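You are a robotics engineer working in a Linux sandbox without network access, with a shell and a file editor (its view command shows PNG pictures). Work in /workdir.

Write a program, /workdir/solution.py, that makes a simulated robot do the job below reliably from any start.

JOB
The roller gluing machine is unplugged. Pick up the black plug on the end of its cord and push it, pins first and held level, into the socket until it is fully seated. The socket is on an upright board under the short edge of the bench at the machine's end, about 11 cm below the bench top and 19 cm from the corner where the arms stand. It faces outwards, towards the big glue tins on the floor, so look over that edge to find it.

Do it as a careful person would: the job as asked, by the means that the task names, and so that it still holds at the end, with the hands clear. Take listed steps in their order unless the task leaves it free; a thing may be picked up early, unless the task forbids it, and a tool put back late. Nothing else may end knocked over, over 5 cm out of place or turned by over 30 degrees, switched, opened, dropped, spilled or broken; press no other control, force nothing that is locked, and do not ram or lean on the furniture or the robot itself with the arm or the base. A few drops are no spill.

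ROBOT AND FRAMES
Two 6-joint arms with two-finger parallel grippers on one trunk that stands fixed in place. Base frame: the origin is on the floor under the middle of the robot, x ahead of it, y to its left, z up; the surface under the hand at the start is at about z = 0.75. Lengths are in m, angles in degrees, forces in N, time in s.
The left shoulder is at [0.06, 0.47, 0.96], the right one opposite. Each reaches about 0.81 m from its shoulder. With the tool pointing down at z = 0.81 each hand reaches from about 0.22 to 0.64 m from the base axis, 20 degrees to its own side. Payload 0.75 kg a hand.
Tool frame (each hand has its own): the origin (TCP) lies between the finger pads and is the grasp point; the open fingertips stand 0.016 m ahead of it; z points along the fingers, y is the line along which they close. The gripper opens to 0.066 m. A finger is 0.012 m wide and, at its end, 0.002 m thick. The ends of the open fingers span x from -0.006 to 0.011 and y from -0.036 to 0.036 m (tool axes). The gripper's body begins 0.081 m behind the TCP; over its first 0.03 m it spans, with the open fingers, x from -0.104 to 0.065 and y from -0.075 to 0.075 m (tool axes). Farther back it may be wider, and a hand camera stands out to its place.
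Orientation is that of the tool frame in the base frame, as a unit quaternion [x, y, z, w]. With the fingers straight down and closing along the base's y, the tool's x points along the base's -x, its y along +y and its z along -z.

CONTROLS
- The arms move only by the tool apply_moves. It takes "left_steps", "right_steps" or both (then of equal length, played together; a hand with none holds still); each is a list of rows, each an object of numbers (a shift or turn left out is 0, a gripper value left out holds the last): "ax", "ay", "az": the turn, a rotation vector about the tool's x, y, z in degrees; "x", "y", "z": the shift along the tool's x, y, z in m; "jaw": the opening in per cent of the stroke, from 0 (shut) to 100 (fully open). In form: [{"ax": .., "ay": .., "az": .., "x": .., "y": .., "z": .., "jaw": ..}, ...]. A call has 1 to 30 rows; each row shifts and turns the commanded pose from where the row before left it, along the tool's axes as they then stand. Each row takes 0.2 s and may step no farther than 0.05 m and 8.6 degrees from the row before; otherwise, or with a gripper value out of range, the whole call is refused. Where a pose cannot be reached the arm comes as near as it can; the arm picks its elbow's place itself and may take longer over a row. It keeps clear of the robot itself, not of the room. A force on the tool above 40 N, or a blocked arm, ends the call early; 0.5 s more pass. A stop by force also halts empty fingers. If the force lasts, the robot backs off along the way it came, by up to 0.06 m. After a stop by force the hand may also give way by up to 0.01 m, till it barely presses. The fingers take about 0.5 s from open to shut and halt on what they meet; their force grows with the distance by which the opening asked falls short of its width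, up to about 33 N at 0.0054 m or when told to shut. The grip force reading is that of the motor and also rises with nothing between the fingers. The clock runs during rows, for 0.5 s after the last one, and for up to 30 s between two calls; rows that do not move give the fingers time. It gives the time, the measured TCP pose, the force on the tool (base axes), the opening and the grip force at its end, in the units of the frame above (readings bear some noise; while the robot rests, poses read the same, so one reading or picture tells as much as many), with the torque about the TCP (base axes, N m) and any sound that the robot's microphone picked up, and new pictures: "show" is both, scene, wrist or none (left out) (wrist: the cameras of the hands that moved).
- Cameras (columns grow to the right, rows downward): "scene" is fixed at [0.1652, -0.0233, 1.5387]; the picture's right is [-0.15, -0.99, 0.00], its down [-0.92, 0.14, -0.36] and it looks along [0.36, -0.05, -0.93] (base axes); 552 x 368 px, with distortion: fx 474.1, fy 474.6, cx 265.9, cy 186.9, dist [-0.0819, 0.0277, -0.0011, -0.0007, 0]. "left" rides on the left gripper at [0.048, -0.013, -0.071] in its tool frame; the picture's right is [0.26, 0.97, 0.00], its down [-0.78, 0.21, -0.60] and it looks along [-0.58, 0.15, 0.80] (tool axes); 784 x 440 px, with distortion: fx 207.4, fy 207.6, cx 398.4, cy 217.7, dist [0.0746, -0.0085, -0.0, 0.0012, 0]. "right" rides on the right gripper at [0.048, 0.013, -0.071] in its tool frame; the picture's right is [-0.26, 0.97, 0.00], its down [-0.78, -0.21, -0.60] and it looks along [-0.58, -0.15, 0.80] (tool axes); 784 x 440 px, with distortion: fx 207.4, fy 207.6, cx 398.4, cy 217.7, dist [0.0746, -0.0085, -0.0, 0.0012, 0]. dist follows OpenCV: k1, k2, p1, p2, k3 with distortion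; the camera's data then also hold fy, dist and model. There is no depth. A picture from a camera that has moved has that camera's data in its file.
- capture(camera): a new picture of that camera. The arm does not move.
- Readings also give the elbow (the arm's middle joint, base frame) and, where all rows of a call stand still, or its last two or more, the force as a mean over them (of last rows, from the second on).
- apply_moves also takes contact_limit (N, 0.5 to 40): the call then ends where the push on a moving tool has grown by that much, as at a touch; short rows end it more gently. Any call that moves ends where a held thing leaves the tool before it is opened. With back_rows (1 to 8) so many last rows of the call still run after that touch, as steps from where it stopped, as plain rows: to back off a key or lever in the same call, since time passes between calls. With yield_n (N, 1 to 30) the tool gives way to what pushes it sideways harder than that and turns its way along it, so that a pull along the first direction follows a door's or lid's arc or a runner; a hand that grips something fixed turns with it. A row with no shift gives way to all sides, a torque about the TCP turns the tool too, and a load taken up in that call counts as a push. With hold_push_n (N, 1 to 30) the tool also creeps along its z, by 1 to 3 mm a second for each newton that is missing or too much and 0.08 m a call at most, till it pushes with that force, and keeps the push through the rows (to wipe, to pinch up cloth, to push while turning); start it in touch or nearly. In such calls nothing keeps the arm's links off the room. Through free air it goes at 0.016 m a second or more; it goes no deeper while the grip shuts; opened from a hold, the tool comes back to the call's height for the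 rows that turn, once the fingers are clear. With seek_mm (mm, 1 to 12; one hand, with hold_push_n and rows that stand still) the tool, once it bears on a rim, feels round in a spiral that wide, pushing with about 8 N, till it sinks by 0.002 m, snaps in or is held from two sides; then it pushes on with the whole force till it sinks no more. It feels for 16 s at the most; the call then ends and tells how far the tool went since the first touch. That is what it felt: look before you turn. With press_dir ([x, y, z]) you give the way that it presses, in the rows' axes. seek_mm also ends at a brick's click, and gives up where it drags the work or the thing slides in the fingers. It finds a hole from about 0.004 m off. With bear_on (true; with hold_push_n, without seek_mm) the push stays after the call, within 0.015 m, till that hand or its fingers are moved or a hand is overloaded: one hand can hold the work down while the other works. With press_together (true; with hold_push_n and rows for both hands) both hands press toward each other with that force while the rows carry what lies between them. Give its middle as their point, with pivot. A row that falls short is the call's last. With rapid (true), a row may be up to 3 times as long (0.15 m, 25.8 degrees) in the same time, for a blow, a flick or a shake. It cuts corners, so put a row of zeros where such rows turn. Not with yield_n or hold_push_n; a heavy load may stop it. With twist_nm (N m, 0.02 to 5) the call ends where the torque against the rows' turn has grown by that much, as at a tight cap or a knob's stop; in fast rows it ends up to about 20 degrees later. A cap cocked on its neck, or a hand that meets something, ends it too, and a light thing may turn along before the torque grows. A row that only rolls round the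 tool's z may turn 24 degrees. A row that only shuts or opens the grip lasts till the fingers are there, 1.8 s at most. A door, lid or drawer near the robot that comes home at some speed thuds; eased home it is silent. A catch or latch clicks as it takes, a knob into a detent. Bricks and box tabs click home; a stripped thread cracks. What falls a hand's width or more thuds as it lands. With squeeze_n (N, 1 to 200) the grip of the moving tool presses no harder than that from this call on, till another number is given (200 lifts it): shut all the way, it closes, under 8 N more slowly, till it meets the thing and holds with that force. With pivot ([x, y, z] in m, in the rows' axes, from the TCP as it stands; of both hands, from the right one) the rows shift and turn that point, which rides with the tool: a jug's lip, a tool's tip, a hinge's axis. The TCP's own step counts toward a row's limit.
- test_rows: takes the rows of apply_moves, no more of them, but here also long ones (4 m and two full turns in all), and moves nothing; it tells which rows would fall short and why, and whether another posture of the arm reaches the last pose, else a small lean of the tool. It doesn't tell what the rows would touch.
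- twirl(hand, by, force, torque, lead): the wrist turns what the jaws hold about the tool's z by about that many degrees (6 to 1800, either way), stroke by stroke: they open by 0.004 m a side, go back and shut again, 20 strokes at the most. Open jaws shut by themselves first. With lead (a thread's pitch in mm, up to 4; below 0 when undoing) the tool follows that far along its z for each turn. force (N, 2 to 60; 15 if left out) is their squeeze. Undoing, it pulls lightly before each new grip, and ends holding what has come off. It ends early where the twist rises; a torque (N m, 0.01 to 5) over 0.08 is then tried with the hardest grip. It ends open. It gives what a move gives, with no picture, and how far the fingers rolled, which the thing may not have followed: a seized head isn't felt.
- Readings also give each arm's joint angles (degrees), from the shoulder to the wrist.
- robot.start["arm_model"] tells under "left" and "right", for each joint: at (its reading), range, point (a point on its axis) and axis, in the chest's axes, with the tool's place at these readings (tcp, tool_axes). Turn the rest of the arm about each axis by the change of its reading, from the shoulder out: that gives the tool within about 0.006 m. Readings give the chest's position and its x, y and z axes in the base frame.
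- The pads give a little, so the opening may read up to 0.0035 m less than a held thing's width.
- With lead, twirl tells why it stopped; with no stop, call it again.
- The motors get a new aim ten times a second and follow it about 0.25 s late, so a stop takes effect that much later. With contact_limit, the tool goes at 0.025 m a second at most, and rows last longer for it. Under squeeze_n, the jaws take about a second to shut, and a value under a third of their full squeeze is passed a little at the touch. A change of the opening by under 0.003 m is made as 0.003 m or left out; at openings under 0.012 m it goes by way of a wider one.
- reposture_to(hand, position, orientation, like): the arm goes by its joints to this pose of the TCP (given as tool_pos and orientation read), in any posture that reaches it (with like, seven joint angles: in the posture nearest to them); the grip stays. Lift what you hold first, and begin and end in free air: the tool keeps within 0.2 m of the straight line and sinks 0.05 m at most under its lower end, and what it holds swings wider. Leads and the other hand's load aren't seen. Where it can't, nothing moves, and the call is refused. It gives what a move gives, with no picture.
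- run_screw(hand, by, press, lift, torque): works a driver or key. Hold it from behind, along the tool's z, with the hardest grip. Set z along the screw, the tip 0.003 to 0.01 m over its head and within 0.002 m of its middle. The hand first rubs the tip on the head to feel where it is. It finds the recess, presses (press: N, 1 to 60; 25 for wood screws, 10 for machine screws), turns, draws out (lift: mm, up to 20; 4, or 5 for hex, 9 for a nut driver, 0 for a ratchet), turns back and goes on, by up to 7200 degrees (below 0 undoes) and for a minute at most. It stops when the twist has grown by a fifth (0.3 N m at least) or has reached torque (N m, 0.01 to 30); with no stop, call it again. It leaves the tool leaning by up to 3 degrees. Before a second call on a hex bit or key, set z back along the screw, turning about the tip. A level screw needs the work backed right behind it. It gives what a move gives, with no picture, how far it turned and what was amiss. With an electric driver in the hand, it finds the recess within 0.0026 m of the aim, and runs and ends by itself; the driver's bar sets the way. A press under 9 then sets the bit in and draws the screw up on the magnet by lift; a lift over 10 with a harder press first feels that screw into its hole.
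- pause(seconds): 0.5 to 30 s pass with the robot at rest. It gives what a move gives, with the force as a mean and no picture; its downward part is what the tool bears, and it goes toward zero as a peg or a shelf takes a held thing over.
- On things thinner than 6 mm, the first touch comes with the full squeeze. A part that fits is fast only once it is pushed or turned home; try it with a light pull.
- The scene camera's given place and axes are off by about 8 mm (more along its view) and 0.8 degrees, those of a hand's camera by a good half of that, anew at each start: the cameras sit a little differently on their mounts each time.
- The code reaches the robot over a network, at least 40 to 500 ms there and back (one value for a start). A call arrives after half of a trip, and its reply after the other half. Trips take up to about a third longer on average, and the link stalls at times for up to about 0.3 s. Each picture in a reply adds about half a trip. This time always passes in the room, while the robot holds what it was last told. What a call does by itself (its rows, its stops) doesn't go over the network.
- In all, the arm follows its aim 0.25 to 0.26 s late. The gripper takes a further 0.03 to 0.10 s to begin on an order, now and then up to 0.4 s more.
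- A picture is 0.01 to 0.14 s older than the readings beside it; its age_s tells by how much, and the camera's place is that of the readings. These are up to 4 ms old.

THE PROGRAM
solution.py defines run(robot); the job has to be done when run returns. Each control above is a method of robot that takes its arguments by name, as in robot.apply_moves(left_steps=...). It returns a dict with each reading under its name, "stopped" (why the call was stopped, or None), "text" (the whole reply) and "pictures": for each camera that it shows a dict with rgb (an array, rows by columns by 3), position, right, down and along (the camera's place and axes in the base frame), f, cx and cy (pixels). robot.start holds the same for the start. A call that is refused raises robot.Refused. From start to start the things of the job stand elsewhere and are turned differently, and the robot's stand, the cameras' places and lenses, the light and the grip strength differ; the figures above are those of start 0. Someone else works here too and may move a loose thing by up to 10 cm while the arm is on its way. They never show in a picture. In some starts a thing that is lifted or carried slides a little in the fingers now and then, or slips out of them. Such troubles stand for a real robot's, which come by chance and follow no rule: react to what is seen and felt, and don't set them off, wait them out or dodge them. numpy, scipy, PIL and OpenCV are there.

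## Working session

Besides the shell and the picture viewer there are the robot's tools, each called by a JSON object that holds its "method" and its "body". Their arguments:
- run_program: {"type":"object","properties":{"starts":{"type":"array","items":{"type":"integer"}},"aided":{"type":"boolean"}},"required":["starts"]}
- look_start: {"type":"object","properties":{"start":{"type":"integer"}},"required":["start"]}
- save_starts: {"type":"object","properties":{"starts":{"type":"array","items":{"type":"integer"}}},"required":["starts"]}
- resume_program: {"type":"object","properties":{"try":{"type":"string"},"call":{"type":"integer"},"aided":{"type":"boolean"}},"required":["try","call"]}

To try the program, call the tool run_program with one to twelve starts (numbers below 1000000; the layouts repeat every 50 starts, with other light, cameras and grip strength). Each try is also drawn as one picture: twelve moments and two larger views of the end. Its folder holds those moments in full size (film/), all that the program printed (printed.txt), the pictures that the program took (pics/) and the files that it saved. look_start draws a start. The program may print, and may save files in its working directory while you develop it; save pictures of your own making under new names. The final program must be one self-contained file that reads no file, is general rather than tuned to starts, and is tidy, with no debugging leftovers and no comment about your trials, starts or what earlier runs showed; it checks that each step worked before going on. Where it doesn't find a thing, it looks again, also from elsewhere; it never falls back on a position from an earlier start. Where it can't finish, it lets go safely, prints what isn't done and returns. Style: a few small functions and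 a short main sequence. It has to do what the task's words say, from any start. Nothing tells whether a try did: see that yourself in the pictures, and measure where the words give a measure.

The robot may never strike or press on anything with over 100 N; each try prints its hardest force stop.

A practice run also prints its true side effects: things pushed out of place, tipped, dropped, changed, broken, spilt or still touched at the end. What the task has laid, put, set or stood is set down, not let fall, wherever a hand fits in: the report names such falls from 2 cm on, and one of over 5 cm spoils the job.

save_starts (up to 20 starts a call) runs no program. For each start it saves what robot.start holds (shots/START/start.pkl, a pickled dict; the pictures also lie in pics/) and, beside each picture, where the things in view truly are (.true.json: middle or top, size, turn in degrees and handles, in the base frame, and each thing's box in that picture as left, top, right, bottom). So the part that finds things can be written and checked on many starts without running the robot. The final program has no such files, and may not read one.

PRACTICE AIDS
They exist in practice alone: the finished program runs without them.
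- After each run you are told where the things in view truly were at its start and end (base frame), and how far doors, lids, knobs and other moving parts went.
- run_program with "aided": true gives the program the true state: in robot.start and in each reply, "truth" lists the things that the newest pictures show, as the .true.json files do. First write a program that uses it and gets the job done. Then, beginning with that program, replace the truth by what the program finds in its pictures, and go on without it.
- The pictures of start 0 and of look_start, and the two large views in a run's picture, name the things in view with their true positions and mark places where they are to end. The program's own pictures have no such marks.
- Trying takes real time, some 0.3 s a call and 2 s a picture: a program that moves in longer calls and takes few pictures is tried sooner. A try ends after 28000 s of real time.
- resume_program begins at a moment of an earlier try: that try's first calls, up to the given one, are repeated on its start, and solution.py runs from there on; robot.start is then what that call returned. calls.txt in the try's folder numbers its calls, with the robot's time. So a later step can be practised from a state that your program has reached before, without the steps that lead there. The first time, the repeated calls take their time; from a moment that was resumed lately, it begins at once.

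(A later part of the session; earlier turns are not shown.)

```bash
cd /workdir && cat src/d_job.py
```

```text
# ---------------------------------------------------------------- finding the socket and the plug

FACING = turn(x=-90)           # the socket faces +y; a plug turned like this has its cord up
HAND_OVER = turn(z=195)        # the plug upright, its cord towards the left hand
ON_BOTH_PINS = [turn(x=tilt) for tilt in (-45, 0, 25, 45)]                     # how the plug may rest on the bench
ON_ONE_PIN = [turn(x=tilt) @ turn(y=way * roll) for tilt, roll in ((24, 28), (18, 48), (5, 68)) for way in (1, -1)]
TAKING, PLUGGING = (44, 50, 74, 75, 44, 110), (38, 33, 95, 46, 20, -61)        # postures of the left arm
RESTING = np.array([4, -16, 118, 0, 77, 4])
RAISING = np.array([0, -12, 0, 0, 0, 0])
SURVEY = turn(z=45) @ turn(y=160) @ shift(0.03, 0, -0.13)                      # the right tool, looking at the origin


def find_socket(left):
    """Looks back under the bench's edge, from further places if need be."""
    guesses = [shift(x, y, BENCH - 0.11) @ FACING
               for x in np.arange(0.33, 0.64, 0.025) for y in np.arange(-0.12, 0.12, 0.015)]
    for place in ((0.46, 0.13, 0.75), (0.40, 0.14, 0.72), (0.52, 0.14, 0.72), (0.46, 0.19, 0.78)):
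        left.go(shift(*place) @ turn(x=-15) @ HAND_OVER @ boot_grip(50, 30), near=TAKING, jaw=100)
        view = left.look(calibrate=True)
        score, socket = best(view.find(SOCKET, at, 0.015, (5, 5, 5)) for at in view.search(SOCKET, guesses, 16, keep=3))
        if score > 0.6:
            return socket
    raise Trouble("the socket was not found")


def plug_on_bench(view, corner, spots, spread, expected=None):
    """The plug in a view of the bench, as expected or resting anyhow at one of the spots; or None.
    Steeply tipped, it looks the same end for end, but its boot can only point down over the bench's edge."""
    turns = [turn(z=yaw) @ stance for yaw in range(0, 360, 20) for stance in ON_BOTH_PINS + ON_ONE_PIN]
    fits = [view.find(PLUG, shift(*spot), spread, (15, 6, 10), turns) for spot in spots]
    if expected is not None:
        score, plug = view.find(PLUG, expected, 0.025, (8, 8, 8))
        fits.append((score + 0.05, plug))
    score, plug = best((score - ((at[2, 3] - LYING) / 0.06) ** 2, at) for score, at in fits)
    if score < 0.55:
        return None
    boot_in_bench = plug[2, 1] > np.sin(np.radians(36)) and carry(plug, BOOT)[:, 1].max() < corner[1] - 0.008
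    return plug @ turn(z=180 * boot_in_bench)


def find_plug(robot, left, right, corner):
    """The plug as the right hand sees it, and a test for what stands round it."""
    scene = View(robot.capture(camera="scene")["pictures"]["scene"])
    scene.hidden = scene.cover([carry(arm.tool, HAND) for arm in (left, right)])
    seen = plug_on_bench(scene, corner, dark_spots(scene, corner), 0.008)
    spots = [shift(*corner + step, LYING) for step in ((0.13, -0.1), (0.05, -0.18), (0.19, -0.03))]
    for spot in spots if seen is None else [seen] + spots:
        right.go(shift(*spot[:3, 3]) @ SURVEY, near=(45, 40, 70, 0, 60, 0), damping=0.01, jaw=100)
        view = right.look(calibrate=True)
        plug = plug_on_bench(view, corner, dark_spots(view, corner), 0.025, seen)
        if plug is not None:
            if spot is seen and np.linalg.norm((plug - seen)[:2, 3]) < 0.05:
                scene.place = shift(*(plug - seen)[:3, 3]) @ scene.place
            return plug, clutter_test(scene, corner, plug[:3, 3])
    raise Trouble("the plug was not found")


def follow(view, shape, guess, spread, name):
    """A thing that should be near the guess; searched for more widely if it is not."""
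    found = view.find(shape, guess, spread, (5, 5, 5))
    if found[0] < 0.65:
        turns = [turn(*by) for by in itertools.product((-14, 0, 14), repeat=3) if np.count_nonzero(by) < 3]
        score, at = view.find(shape, guess, spread + 0.008, (8, 8, 8), turns)
        found = best([found, (score - 0.05, at)])
    if found[0] < 0.5:
        raise Trouble(f"the {name} is not where it should be")
    return found[1]


# ---------------------------------------------------------------- picking the plug up and handing it over

BODY_GRIPS = [*itertools.product((-60, -45, -30, 0, 10, 20, 30, 45, 60, 72), (0, -12, 12, -25, 25)),
              *itertools.product((15, 30), (-70, 70))]


def body_grip(lean, side, flip):
    """The right tool in the plug's frame: across the body, leaning away from the cord, from behind or from a side.
    From far round a side it takes the body's nose, clear of the pins."""
    axes = turn(y=side) @ turn(x=-lean) @ aim((0, 0, -1), (0, flip, 0))
    return shift(y=0.005 if abs(side) < 45 else 0.014) @ axes @ shift(-0.003, 0, -0.007)


def boot_grip(rise, swing):
    """The left tool in the plug's frame: across the cord's boot, slanting towards the body."""
    along = (turn(y=-swing) @ turn(x=rise))[:3, :3] @ (0, 0, -1)
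    return shift(0, -0.0235, 0) @ aim(along, (0, 1, 0)) @ shift(-0.008, 0, -0.016)


def spare_reach(arm, tool, posture):
    """The degrees by which the shoulder could still be lowered with the tool there."""
    return arm.high[1] - arm.nearest(tool, np.eye(4), posture, 0.01)[1]


def choose_boot_grip(left, socket):
    """The farther the socket, the more the hand has to point along the arm."""
    for grip in (boot_grip(50, 30), boot_grip(46, 35), boot_grip(43, 42)):
        if spare_reach(left, socket @ shift(z=0.02) @ grip, PLUGGING) > 3:
            break
    return grip


def choose_meeting(left, socket, grip):
    """Where the plug changes hands: over the bench's end, and well within the left arm's reach."""
    for nearer, yaw in ((0.06, 0), (0.075, 5), (0.09, 10), (0.105, 15)):
        meeting = shift(socket[0, 3] - nearer, socket[1, 3] - 0.10, BENCH + 0.07) @ turn(z=yaw) @ HAND_OVER
        if spare_reach(left, meeting @ grip, TAKING) > 7:
            break
    return meeting


def strain(joints):
    """How hard a posture is on the arm: 0 when it is well within its reach."""
    _, shoulder, elbow, _, wrist, roll = joints
    return np.maximum(0, (shoulder - 67, 45 - elbow, 18 - elbow, 15 - wrist, abs(roll) - 165)) @ (9, 0.6, 3, 3, 3)


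def crowding(cluttered, tool):
    """How low the hand's corners and open fingertips hang over the bench and over the things on it."""
    corners, tips = carry(tool, HAND_CORNERS), carry(tool, OPEN_TIPS)
    height, lowest_tip = (corners[:, 2] - BENCH) / MM, (tips[:, 2].min() - BENCH) / MM
    over_things = 0.5 * cluttered(corners) @ np.maximum(170 - height, 0)
    return over_things + 2 * max(0, 60 - height.min()) + 20 * max(0, 8 - lowest_tip)


def destinations(plug, meeting, lean, side, flip):
    """Where a grip can take the plug: a cost, the pose, and whether it changes hands there.
    A grip that leaves the left hand no room only serves to stand the plug where a better grip reaches it."""
    if abs(side) > 45:
        return [(0, shift(-0.06, 0, 0.02) @ meeting @ turn(x=-6) @ turn(y=-side / 3), True)]
    tightness = max(0, 20 - lean - side / 4) * (3 if flip > 0 else 1.25)
    if tightness <= 30:
        return [(tightness, meeting @ turn(y=-side / 3), True)]
    return [(100, shift(*meeting[:3, 3]) @ turn(z=heading(plug) + yaw) @ turn(x=12), False) for yaw in (0, -35, 35)]


def choose_body_grip(right, plug, meeting, cluttered):
    """The grip, the postures for taking and giving, and whether the plug changes hands. The cord unwinds on the way."""
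    def postures(tool):
        return [(strain(joints) + crowding(cluttered, tool), joints) for joints in right.postures(tool)]

    choices = []
    for (lean, side), flip in itertools.product(BODY_GRIPS, (1, -1)):
        grip, slant = body_grip(lean, side, flip), 9 * abs(side) ** 0.5 + 0.2 * abs(lean - 25)
        for tightness, goal, changes_hands in destinations(plug, meeting, lean, side, flip):
            unwind = (heading(goal) + 30) % 360 - (heading(plug) + 30) % 360 if changes_hands else 0
            for (taking, take), (giving, give) in itertools.product(postures(plug @ grip), postures(goal @ grip)):
                winds = abs((give - take) @ (1, 0, 0, 0, 0, -1) - unwind) > 180
                choices.append((slant + tightness + taking + giving + 30 * winds, grip, take, give, changes_hands))
    insist(choices, "the plug is out of reach")
    return min(choices, key=lambda choice: choice[0])[1:]


def hover(right, tool, posture, height):
    """Takes the open hand to a height over this pose; gives the view from there."""
    insist(right.go(shift(z=height) @ tool, near=posture, stride=0.02), "the right hand met something")
    return right.look(calibrate=True)


def carry_low(right, joints):
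    """Takes the plug to these joints, level and low over the bench."""
    height = right.forward(joints)[0][2, 3]
    for step in np.linspace(right.joints, joints, 4)[1:]:
        tool, jac = right.forward(step)
        rise = max(height - tool[2, 3], BENCH + 0.05 - carry(tool, HAND_CORNERS)[:, 2].min())
        step[1] += np.degrees(rise / jac[2, 1])
        insist(right.holds() and right.reach(step, stride=0.02) and right.holds(), "the plug left the right hand")


def pick_up(right, plug, cluttered, corner, meeting):
    """Takes the plug by its body and holds it out. It plans anew if the plug looks otherwise from near."""
    for _ in range(3):
        grip, take, give, changes_hands = choose_body_grip(right, plug, meeting, cluttered)
        _p('grip', _grip(grip), take, give, changes_hands)
        right.reach(take + RAISING)
        view = hover(right, plug @ grip, take, 0.05)
        planned, plug = plug, plug_on_bench(view, corner, [plug[:3, 3]], 0.012, plug)
        insist(plug is not None, "the plug is not where it was")
        if np.linalg.norm(between(planned, plug)[3:]) < 18:
            break
        right.reach(right.joints + RAISING)
    plug = follow(hover(right, plug @ grip, take, 0.02), PLUG, plug, 0.006, "plug")
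    insist(right.go(plug @ grip, within=0.002, stride=0.015), "the right hand met something")
    across = np.abs(grip[:3, 1]) @ np.ptp(BODY, axis=0)
    insist(right.take(inv(grip), 0.022, across + 0.004), "the plug was not gripped")
    insist(right.go(shift(z=0.04) @ right.tool, stride=0.015), "the plug was not lifted")
    carry_low(right, give)
    if not changes_hands:
        right.taken_at = right.joints
        raise Trouble("the plug had to be stood up first")


def plug_on_offer(view, right, guess, spread):
    """The plug between the right fingers, as the left hand sees it."""
    shape = PLUG + [(carry(inv(right.held), part), None) for part in fingers(right.width + 0.001, 16, -60)]
    turns = [turn(z=yaw) @ turn(x=tilt) for yaw in (-7, 0, 7) for tilt in (-16, -8, 0, 8, 16)]
    score, plug = view.find(shape, guess, spread, (6, 6, 6), turns)
    return plug if score > 0.65 else follow(view, shape, guess, spread + 0.01, "plug")


def check_hold(left, grip, degrees):
    """Sees how the plug sits in the left hand, which has to be within so many degrees of the grip."""
    left.held = inv(left.tool) @ follow(left.look(), PLUG, left.tool @ left.held, 0.006, "plug")
    _p('   held', between(inv(grip), left.held) * (1e3, 1e3, 1e3, 1, 1, 1))
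    insist(np.linalg.norm(between(inv(grip), left.held)[3:]) < degrees, "the plug sits askew in the left hand")


def hand_over(right, left, grip):
    """The left hand takes the plug by the boot, and the right hand goes to rest."""
    plug = right.tool @ right.held
    for back, spread, jaw in ((0.08, 0.05, 100), (0.045, 0.012, 100), (0.02, 0.006, 45)):
        done = left.go(plug @ grip @ shift(z=-back), near=TAKING, damping=0.01, stride=back / 2, jaw=jaw)
        insist(done, "the left hand met something")
        plug = plug_on_offer(left.look(calibrate=back > 0.05), right, plug, spread)
    for _ in range(4):
        insist(left.go(plug @ grip, within=0.001, stride=0.01), "the left hand met something")
        plug = plug_on_offer(left.look(), right, plug, 0.004)
        _p('   boot', between(plug @ grip, left.tool) * (1e3, 1e3, 1e3, 1, 1, 1))
        if np.linalg.norm(between(plug @ grip, left.tool)[:3]) < 0.0025:
            break
    insist(left.take(inv(left.tool) @ plug, 0.008, 0.012), "the boot was not gripped")
    right.grip(100)
    right.go(right.tool @ shift(z=-0.06))
    right.reach(RESTING)
    check_hold(left, grip, 15)


def set_down(arm):
    """Lowers the held plug on to the bench where it was taken: turned elsewhere, its cord would twist it over."""
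    plug = arm.forward(arm.taken_at)[0] @ arm.held
    plug = shift(z=BENCH - carry(plug, np.vstack([BODY] + PINS))[:, 2].min()) @ plug
    arm.reach(arm.taken_at + RAISING / 2, stride=0.02)
    arm.go(shift(z=-0.003) @ plug, arm.held, stride=0.01)


def clear_hands(left, right):
    """Puts a held plug back on the bench, and takes both hands up and away, open."""
    if left.tool[2, 3] < BENCH:
        left.go(shift(y=0.05) @ left.tool, damping=0.5, stride=0.01)
        left.go(shift(z=0.16) @ left.tool, stride=0.02)
    for arm, jaw in ((left, 45), (right, 100)):
        if arm.holds():
            set_down(arm)
        arm.grip(jaw)
        arm.go(arm.tool @ shift(z=-0.05), damping=0.5, stride=0.015)
        arm.reach(arm.joints + RAISING)
        arm.reach(RESTING)


# ---------------------------------------------------------------- plugging in

ENTRIES = np.array([(-0.2, 0), (-0.2, -0.6), (0.5, 0), (-0.9, 0), (-0.2, 0.8)]) * MM        # aims at the holes
CLOSE_FIT = (2, 2, 1.5, 1.5, 1, 1)        # pixels within which edges count, round by round, when the guess is good


def plug_in_fingers(view, left):
    """The plug held by its boot. Between flat pads it swings two ways but hardly slides, unless the picture says so."""
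    guess, pads = left.tool @ left.held, GRIPPED @ aim((0, 1, 0), left.held[1, :3])
    shape = [(carry(inv(pads), part), weight) for part, weight in PLUG]
    score, at = view.fit(shape, guess @ pads, guess @ pads, (0.0002, 0.0005, 0.0005, 2, 0.5, 3), CLOSE_FIT)
    _p('   pads', round(score, 2), between(guess @ pads, at) * (1e3, 1e3, 1e3, 1, 1, 1))
    slid_score, slid = view.find(PLUG, guess, 0.004, (5, 5, 5))
    score, plug = best([(score, at @ inv(pads)), (slid_score - 0.07, slid)])
    return plug if score > 0.55 else follow(view, PLUG, guess, 0.004, "plug")


def track(view, socket):
    """The socket with its holes hidden. Its rim alone tells its pose poorly, so it is held to the last sight."""
    score, at = view.fit(SOCKET, socket, socket, [0.001] * 3 + [0.3] * 3, CLOSE_FIT)
    _p('   track', round(score, 2), between(socket, at) * (1e3, 1e3, 1e3, 1, 1, 1))
    return at if score > 0.6 else follow(view, SOCKET, socket, 0.004, "socket")


def sight(left, socket, spread=None):
    """Sees the held plug and the socket in one picture; gives the socket and the pin tips' shift and turn from it."""
    insist(left.holds(), "the plug left the left hand")
    view = left.look()
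    plug = plug_in_fingers(view, left)
    left.held = inv(left.tool) @ plug
    view.hidden |= view.cover([carry(plug, part) for part in [BODY, BOOT] + PINS], 3)
    socket = follow(view, SOCKET, socket, spread, "socket") if spread else track(view, socket)
    _p('   tips', between(socket, plug @ PIN_TIPS) * (1e3, 1e3, 1e3, 1, 1, 1), _depth())
    return socket, between(socket, plug @ PIN_TIPS)


def least_yaw(left):
    """The plug may have rolled between the pads.
    Turned less than this about its cord, it would take the hand into the bench's edge."""
    along = left.held[2, :3]
    return np.degrees(np.arctan2(along[0], -along[2])) - 45


def line_up(left, socket, miss, entry):
    """Steers the pin tips to the mouths of the holes, picture by picture; gives the last sight."""
    for _ in range(10):
        yaw = max(0, least_yaw(left))
        gap, lined_up = miss[2], np.hypot(*miss[:2] - entry) < 0.002 and np.linalg.norm(miss[3:] - (0, yaw, 0)) < 6
        if gap < (0.0008 if lined_up else -0.003):
            break
        goal = shift(*entry, -0.0015 if lined_up and gap < 0.003 else max(0.6 * gap - 0.001, 0.001)) @ turn(y=yaw)
        left.go(socket @ goal, left.held @ PIN_TIPS, damping=0.1 if gap > 0.008 else 0.5, stride=0.01)
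        socket, miss = sight(left, socket)
    return socket, miss


def urge(left, socket, miss, entry, force):
    """Pushes the pins in, or draws them out, and gives a new sight. Once the holes' mouths guide them, the plug rolls
    between the pads, and the hand keeps the boot behind them. Past the mouths it pushes along the line down to them."""
    past_mouths = miss[2] < -0.003
    tips = shift(*miss[:2] if past_mouths else entry, miss[2])
    if miss[2] > -0.0012:
        goal, held = tips @ turn(y=max(0, least_yaw(left))), PIN_TIPS
        way = socket[:3, :3] @ (0, 0, -1)
    else:
        goal, held = tips @ inv(PIN_TIPS) @ GRIPPED, turn(y=-max(miss[4], least_yaw(left))) @ GRIPPED
        way = (socket @ turn(y=miss[4]))[:3, :3] @ (0, 0.7 * past_mouths, -1)
    left.press(socket @ goal, left.held @ held, force * way)
    _p('   force', force)
    return sight(left, socket)


def slide_in(left, socket, miss, entry):
    """Pushes ever harder, and draws back if that fails; gives the socket, and whether the pins now bear the plug."""
    for force in (3, 5, 7, 9, 11, 13, 15, 18):
        if miss[2] > -0.009 and (force <= 7 or miss[2] < -0.003):
            socket, miss = urge(left, socket, miss, entry, force)
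    for force in (-3, -6, -9, -12) if miss[2] > -0.0065 else ():
        if miss[2] < -0.003:
            socket, miss = urge(left, socket, miss, entry, force)
    return socket, miss[2] < -0.004


def start_pins(left, socket, grip):
    """Carries the plug over the edge and gets its pins into the holes.
    Each run comes from above and afar, so that no joint has to turn back against its friction near the holes."""
    past_edge = left.nearest(shift(0, 0.07, 0.16) @ socket, left.held, PLUGGING, 0.01)
    for joints in (left.joints, past_edge):
        insist(left.reach(joints + RAISING / 2, stride=0.02), "the plug was not carried")
    check_hold(left, grip, 22)
    for entry in ENTRIES:
        for rise, gap, spread in ((0.04, 0.06, 0.03), (0.015, 0.03, 0.01), (0.005, 0.014, 0.01)):
            done = left.go(socket @ shift(0, -rise, gap), left.held @ PIN_TIPS, stride=0.015)
            insist(done, "the plug was not carried")
            socket, miss = sight(left, socket, spread)
        insist(np.linalg.norm(miss[3:]) < 12, "the plug cannot be held square to the socket")
        socket, entered = slide_in(left, *line_up(left, socket, miss, entry), entry)
        if entered:
            return socket
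        left.go(socket @ shift(z=0.015), left.held @ PIN_TIPS, damping=0.5, stride=0.01)
    raise Trouble("the pins did not go into the holes")


def inspect(left, socket):
    """The socket, and how far the back of the plug in it stands off its face. Looks from farther back if need be."""
    for _ in range(3):
        view = left.look()
        fingers_alone = view.hidden
        view.hidden = view.hidden | view.cover([carry(socket, block((-20, 20), (-45, 22), (0, 42), 5))])
        seen = view.find(SOCKET, socket, 0.01, (3, 3, 3))[1]
        view.hidden = fingers_alone
        guesses = [seen @ shift(z=z) for z in np.arange(0.012, 0.03, 0.003)]
        score, plug = best(view.fit(PLUG, at, at, (0.0005, 0.001, 0.003, 2, 2, 2), (2, 1.5, 1, 1)) for at in guesses)
        _p('   tips', round(score, 2), between(seen, plug @ PIN_TIPS) * (1e3, 1e3, 1e3, 1, 1, 1), _depth())
        if score > 0.45:
            return seen, between(seen, plug)[2] + 0.012
        left.go(shift(0, 0.012, 0.005) @ left.tool, damping=0.5)
    raise Trouble("the plug did not stay in the socket")


def push(left, socket, tip, back):
    """Pushes on the plug's back with shut fingertips, as near its middle as the arm reaches and towards its pins,
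    ever harder till it clicks, and backs off open."""
    farthest = left.forward(left.nearest(socket @ shift(z=0.025), tip, left.joints, 0.2))[0] @ tip
    spot = socket @ shift(*np.clip(between(socket, farthest)[:2], -0.009, 0.009))
    way = unit(carry(socket, (0, 0, -0.008)) - carry(spot, (0, 0, back)))
    _p('   spot', between(socket, spot)[:2] * 1000)
    left.grip(0)
    if left.width > 0.003:
        left.grip(100)
    else:
        left.go(spot @ shift(z=back + 0.003), tip, within=0.002, stride=0.01, damping=0.2)
        for force in (6, 12, 17, 22, 27, 32, 38):
            off = between(spot, left.tool @ tip)
            _p('   finger', force, off * (1e3, 1e3, 1e3, 1, 1, 1))
            if np.hypot(*off[:2]) > 0.01 or not left.press(spot @ shift(z=off[2]), tip, force * way) or left.clicked:
                break
        left.relax()
    left.go(shift(-0.005, 0.025, 0.01) @ left.tool, stride=0.01, damping=0.5)
    left.grip(100)


def press_home(left, socket, grip):
    """Lets go of the boot, which lies too far from the pins' line for a firm push, and pushes the plug's back."""
    left.relax()
    left.grip(45)
    left.go(shift(-0.015, 0.04, 0.015) @ left.tool, stride=0.01, damping=0.5)
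    tip = inv(aim(grip[:3, 2], (0, 1, 1)) @ shift(0.002, 0, -0.016))        # rolled so that the hand clears the bench
    left.go(socket @ shift(0, -0.01, 0.065), tip, damping=0.2, jaw=100)
    socket, back = inspect(left, socket)
    for _ in range(5):
        left.go(socket @ shift(z=back + 0.018), tip, stride=0.01, damping=0.2)
        socket, back = inspect(left, socket)
        push(left, socket, tip, back)
        socket, back = inspect(left, socket)
        if left.clicked and back < 0.028:
            return
    raise Trouble("the plug is in the socket but did not click home")


def fetch_and_start(robot, left, right, socket, grip):
    """Gets the pins into the socket; after a mishap it clears the hands and begins again."""
    corner, meeting = socket[:2, 3] - (0.19, 0), choose_meeting(left, socket, grip)
    for tries_left in range(5, -1, -1):
        try:
            pick_up(right, *find_plug(robot, left, right, corner), corner, meeting)
            hand_over(right, left, grip)
            return start_pins(left, socket, grip)
        except Trouble as trouble:
            _p('TROUBLE', trouble)
            if not tries_left:
                raise
            print(f"Once more: {trouble}.")
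            clear_hands(left, right)
            socket = find_socket(left)


def run(robot):
    left, right = Arm(robot, "left"), Arm(robot, "right")
    left.other, right.other = right, left
    try:
        right.reach(RESTING)
        socket = find_socket(left)
        grip = choose_boot_grip(left, socket)
        socket = fetch_and_start(robot, left, right, socket, grip)
        press_home(left, socket, grip)
        left.go(shift(-0.03, 0.06, 0.08) @ left.tool, damping=0.5)
        print("The plug is seated in the socket.")
    except (Trouble, robot.Refused) as trouble:
        print(f"The plug is not seated: {trouble}.")
        clear_hands(left, right)
```

```bash
cd /workdir && cat src/y_stress.py src/z_debug.py; cat dev/ed.py dev/finder.py dev/cases.py dev/stress.sh dev/picks.sh; ls; ls dev; ls runs 2>/dev/null | tail -20
```

```text
# ======== PRACTICE ONLY: lets the plug go on purpose, to exercise the recovery
def run(robot):
    rng = np.random.default_rng(int(abs(robot.start['left_tool_pos'][0]) * 1e4))
    left, right = Arm(robot, "left"), Arm(robot, "right")
    left.other, right.other = right, left
    right.reach(RESTING)
    socket = find_socket(left); grip = choose_boot_grip(left, socket); meeting = choose_meeting(left, socket, grip)
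    corner = socket[:2, 3] - (0.19, 0)
    fails, first, out = 0, None, []
    for k in range(7):
        try:
            plug, cluttered = find_plug(robot, left, right, corner)
            first = plug if first is None else first
            tilt = STATE['truth'].get('roller gluing machine plug', {}).get('tilt')
            pick_up(right, plug, cluttered, corner, meeting)
            if abs(right.held[2, 0]) > 0.25 or k == 4:
                hand_over(right, left, grip); _p('TROUBLE test: left lets go'); left.grip(100); out.append(f'HAND(t{tilt})')
            else:
                f = rng.uniform(0, 1); a, b = ((heading(x) + 30) % 360 - 30 for x in (first, meeting))
                goal = shift(*(first + f * (meeting - first))[:2, 3], meeting[2, 3]) @ turn(z=a + f * (b - a))
                near = right.joints + np.array([0, 0, 0, 0, 0, (1 - f) * (b - a)])
                carry_low(right, right.nearest(goal, right.held, near, 0.3)); _p('TROUBLE test: right lets go'); right.grip(100); out.append(f'ok(t{tilt})')
            fails = 0
        except Trouble as t:
            _p('TROUBLE', t); fails += 1; out.append(str(t)[4:])
        clear_hands(left, right)
        if fails == 3: break
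    print('; '.join(out))


# ======== DEBUG (not part of the final program)
import pickle, sys, time, traceback
np.set_printoptions(precision=1, suppress=True, linewidth=220)
_F = open('debug.txt', 'w')
def _p(*a): print(*a, file=_F, flush=True)
LOG = []; STATE = dict(calls=0, truth={}, n=0, t=0)
def _ypr(T): return np.round(Rotation.from_matrix(T[:3,:3]).as_euler('ZXY',degrees=True),1)
def _grip(g):
    z = g[:3, 2]; return f"lean {np.degrees(np.arcsin(-z[1])):.0f} side {np.degrees(np.arctan2(-z[0], -z[2])):.0f} flip {np.sign(g[1, 0]):.0f}"
def _tr():
    t = STATE['truth'].get('roller gluing machine plug')
    return '' if t is None else f"T{np.round(np.array(t['centre'])*1000)} y{t['yaw']} t{t['tilt']}"
def _depth():
    t, s = STATE['truth'].get('roller gluing machine plug'), STATE['truth'].get('socket')
    return '' if not (t and s) else f"T{(t['centre'][1]-s['centre'][1])*1000-33:.0f}/{t['tilt']}"
def _checkpoint(arm, *more):
    pickle.dump(dict(call=STATE['calls'], arm={k: v for k, v in vars(arm).items() if k not in ('robot', 'reply')}, more=more), open(f"ckpt{STATE['calls']}.pkl", 'wb'))
class _Spy:
    def __init__(s, robot):
        s._r = robot; s.start = robot.start; s.Refused = robot.Refused; s._see(robot.start)
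    def _see(s, r):
        STATE['t'] = r.get('time_s') or STATE['t']
        for t in r.get('truth') or []: STATE['truth'][t['name']] = t
    def __getattr__(s, name):
        def f(**k):
            r = getattr(s._r, name)(**k); STATE['calls'] += 1; s._see(r); STATE['reply'] = r
            if r['stopped'] or 'out of reach' in r['text'] or r.get('heard'):
                _p('  !!', STATE['calls'], _who(), r['stopped'], r.get('heard'), [l[:150] for l in r['text'].split('\n') if 'reach' in l])
            return r
        return f
def _who():
    return '>'.join(f.name for f in traceback.extract_stack() if f.filename == traceback.extract_stack()[-1].filename and f.name not in ('run','_run','f','_who','_find','_drive','_look','<listcomp>','<genexpr>'))
_find0, _drive0, _look0, _run = View.find, Arm.drive, Arm.look, run
def _find(self, shape, guess, *a, **k):
    t0 = time.process_time(); score, at = _find0(self, shape, guess, *a, **k)
    name = 'socket' if shape[0][0] is SOCKET[0][0] else 'plug' if shape[0][0] is BODY else 'tips'
    d = between(guess, at) * ([1000] * 3 + [1] * 3)
    _p(f"c{STATE['calls']} t{STATE['t']:.0f} #{len(LOG)} {_who()} {name} {score:.2f} at {at[:3,3]*1000} {_ypr(at)} d {d} ({time.process_time()-t0:.1f}s)", _tr() if name == 'plug' else '')
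    LOG.append(dict(name=name, who=_who(), picture=self._pic, place=self.place.copy(), hidden=np.packbits(self.hidden > 0), shape=shape, guess=guess, args=(a, k), at=at, score=score, call=STATE['calls'], truth=dict(STATE['truth']), reply={k: v for k, v in STATE['reply'].items() if k != 'pictures'}))
    return score, at
_init0 = View.__init__
def _init(self, picture, *a): _init0(self, picture, *a); self._pic = picture
def _drive(self, aims, **k):
    ok = _drive0(self, aims, **k); r = self.reply
    if k.get("show") is None: _p(f"  c{STATE['calls']} {_who()} {self.side} p{self.tool[:3,3]*1000} q{self.joints} lag{self.sent-self.joints} w{self.width*1000:.1f} F{np.array(r.get(self.side+'_mean force') or r[self.side+'_force'])}", k or '')
    return ok
View.find, Arm.drive, View.__init__ = _find, _drive, _init
def run(robot):
    try: _run(_Spy(robot))
    except Exception: _p(traceback.format_exc()); print(traceback.format_exc()[-300:])
    pickle.dump(LOG, open('log.pkl', 'wb'))
import re
def sub(f,a,b):
    s=open(f).read(); assert s.count(a)==1,(f,a,s.count(a)); open(f,'w').write(s.replace(a,b))
def fn(f,name,new):
    s=open(f).read(); m=re.search(rf'^def {name}\(.*?(?=^\n\n\S|\Z)',s,re.S|re.M); open(f,'w').write(s[:m.start()]+new.lstrip('\n')+s[m.end():])
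A,B,C,D=('src/a_geometry.py','src/b_vision.py','src/c_arm.py','src/d_job.py')
"""Replays the finder on dev/cases; prints the cases where a step is off."""
exec(open('dev/pic.py').read())
import os,time
from multiprocessing import Pool
def view(e):
    v=View(e['picture'],e['place']); v.hidden=np.unpackbits(e['hidden'])[:v.grey.size].reshape(v.grey.shape); return v
def err(c,p):
    if p is None: return 999
    t=c['scene'][0]['truth']
    if t:
        if np.linalg.norm(p[:2,3]-t['centre'][:2])>0.05: return 888
        tilt=np.degrees(np.arccos(p[2,2]))
        return round(max(min(abs((h-t['yaw']+180)%360-180) for h in (heading(p),ypr(p)[0])),abs(tilt-t['tilt'])))
    if not c['hovers'] or c['hovers'][-1]['score']<0.7: return -1
    r=c['hovers'][-1]['at']
    return 888 if np.linalg.norm((p-r)[:2,3])>0.05 else round(np.linalg.norm(between(r,p)[3:]))
def job(f):
    c=pickle.load(open(f,'rb')); corner=c['socket'][:2,3]-(0.19,0); t0=time.process_time()
    s=view(c['scene'][0]); seen=plug_on_bench(s,dark_spots(s,corner),0.008)
    h=view(c['surveys'][0]); p=plug_on_bench(h,dark_spots(h,corner),0.025,seen); P=[seen,p]
    if c['hovers'] and p is not None: P.append(plug_on_bench(view(c['hovers'][0]),[p[:3,3]],0.012,p))
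    t=c['scene'][0]['truth']
    return c['name'],[err(c,q) for q in P],[None if q is None else ypr(q).round() for q in P],t and (t['yaw'],t['tilt']),round(time.process_time()-t0)
if __name__=='__main__':
    cv2.setNumThreads(1); E=[]
    with Pool(2) as P:
        for r in P.imap(job,[f for a in sys.argv[1:] for f in sorted(glob.glob(f'dev/cases/{a}*'))]):
            E.append(r)
            if max(r[1])>18 or os.environ.get('ALL'): print(*r,flush=True)
    for k in range(3):
        e=np.array([r[1][k] for r in E if len(r[1])>k and r[1][k]>=0]); print(k,len(e),'median',np.median(e),'>18:',(e>18).sum())
    print('time',np.mean([r[-1] for r in E]))
"""Collects (scene, surveys, hovers, truth) from debug logs into dev/cases/*.pkl"""
import sys,os
exec(open('dev/show.py').read().split("if __name__")[0])
os.makedirs('dev/cases',exist_ok=True)
for d in [d for n in sys.argv[1:] for d in sorted(glob.glob(f'runs/{n}_*'))]:
    try: L=pickle.load(open(d+'/log.pkl','rb'))
    except Exception: continue
    cases=[];sock=None;last=None
    for i,e in enumerate(L):
        if e['name']=='socket' and 'find_socket' in e['who'] and e['score']>0.6: sock=e['at']
        if e['name']!='plug' or not ('find_plug' in e['who'] or 'pick_up' in e['who']): continue
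        new=e['picture'] is not last; last=e['picture']
        k={q:e[q] for q in ('picture','place','hidden','at','score')}; k['truth']=e['truth'].get('roller gluing machine plug')
        kind='scene' if e['picture']['rgb'].shape[1]==552 else 'surveys' if 'find_plug' in e['who'] else 'hovers'
        if kind=='scene' and (not cases or cases[-1]['scene'][0]['picture'] is not e['picture']): cases.append(dict(name=f'{d[5:]}_{i}',socket=sock,scene=[k],surveys=[],hovers=[]))
        elif kind!='scene' and cases:
            c=cases[-1][kind]
            if not c or c[-1]['picture'] is not e['picture']: c.append(k)
            elif k['score']>c[-1]['score']: c[-1]=k
    for c in cases: pickle.dump(c,open(f"dev/cases/{c['name']}.pkl",'wb'))
#!/bin/sh
# one line per pick-up: last fit, grip, widths, outcome
python - "$@" <<'P'
import glob,re,sys
for r in sorted(sum([glob.glob(f'runs/{p}*') for p in sys.argv[1:]],[])):
    print('==',r); g=f=''; w=[]; ng=0
    for l in open(r+'/debug.txt'):
        if l.startswith('grip'): g=re.sub(r'\.\d','',re.sub(r' +',' ',l[5:].strip())); ng+=1
        if 'pick_up>follow plug' in l: f=re.sub(r'\.\d*(?=[ \]])','',re.sub(r' +',' ',re.sub(r' d \[.*s\)','',l.split(' at ')[1].strip()))); f=l.split(' at ')[0][-4:]+f
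        m=re.search(r' right p\[ *\S+ +\S+ +(\d+).* w([\d.]+)',l)
        if m and 'pick_up' in l and float(m[2])<60: w.append(f'{float(m[2]):.1f}@{int(m[1])-750}')
        if '!!' in l and 'held thing' not in l and 'thud' not in l and 'snap' not in l: w.append('!!'+l.split()[2][-28:]+':'+' '.join(l.split()[9:12]))
        if l.startswith('TROUBLE') or 'start_pins' in l and g: print(f,'|',ng,g,'|',*w,'|',l[8:40].strip() if l[0]=='T' else 'on'); g=f=''; w=[]; ng=0
P
for s in "$@"; do echo == $s; grep "^grip\|plug_on_bench\|hover>follow\|pick_up>\|set_down\|TROUBLE\|stand" runs/$s/debug.txt | grep -v " tips " | sed 's/fetch_and_start>//; s/>reach>lead_to//; s/lag.*w\([0-9]\)/w\1/; s/{.*//; s/ d \[.*s)//; s/  */ /g' | cut -c1-150; done
build.sh
debug.txt
dev
pics
runs
shots
solution.py
src
src_024
src_025
src_030
src_031
src_034
src_036
src_039
src_042
src_043
src_044
start0
summ.py
arm.py
base.py
brief.sh
calib2.py
carry.py
cases
cases.py
clear.py
crop.py
depth.py
e10.py
e11.py
e12.py
e13.py
e2.py
e3.py
e4.py
e5.py
e6.py
e7.py
e8.py
e9.py
ed.py
edge.py
edge2.py
edge3.py
entries.py
far.py
finder.py
geom.py
grips.py
grips2.py
hand.py
hsearch.py
insp2.py
kin.py
lags.py
landed.py
lastpics.py
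meet.py
meet2.py
mont.py
mounts.pkl
offer.py
pic.py
picks.sh
pressq.py
push.sh
reach.py
reach2.py
reach3.py
release.py
runs_stat.py
shapefit.py
show.py
sides.py
socktrack.py
spots.py
stiff.py
stress.sh
survey.py
survey2.py
sweep.py
sweep2.py
takes.py
tipshow.py
tools.py
track.py
zoom.py
043_start32
043_start33
043_start34
043_start35
043_start36
043_start37
043_start38
043_start39
044_start30
044_start33
044_start34
044_start37
046_start11
046_start20
046_start3
046_start30
046_start33
046_start37
047_start3
047_start8
```

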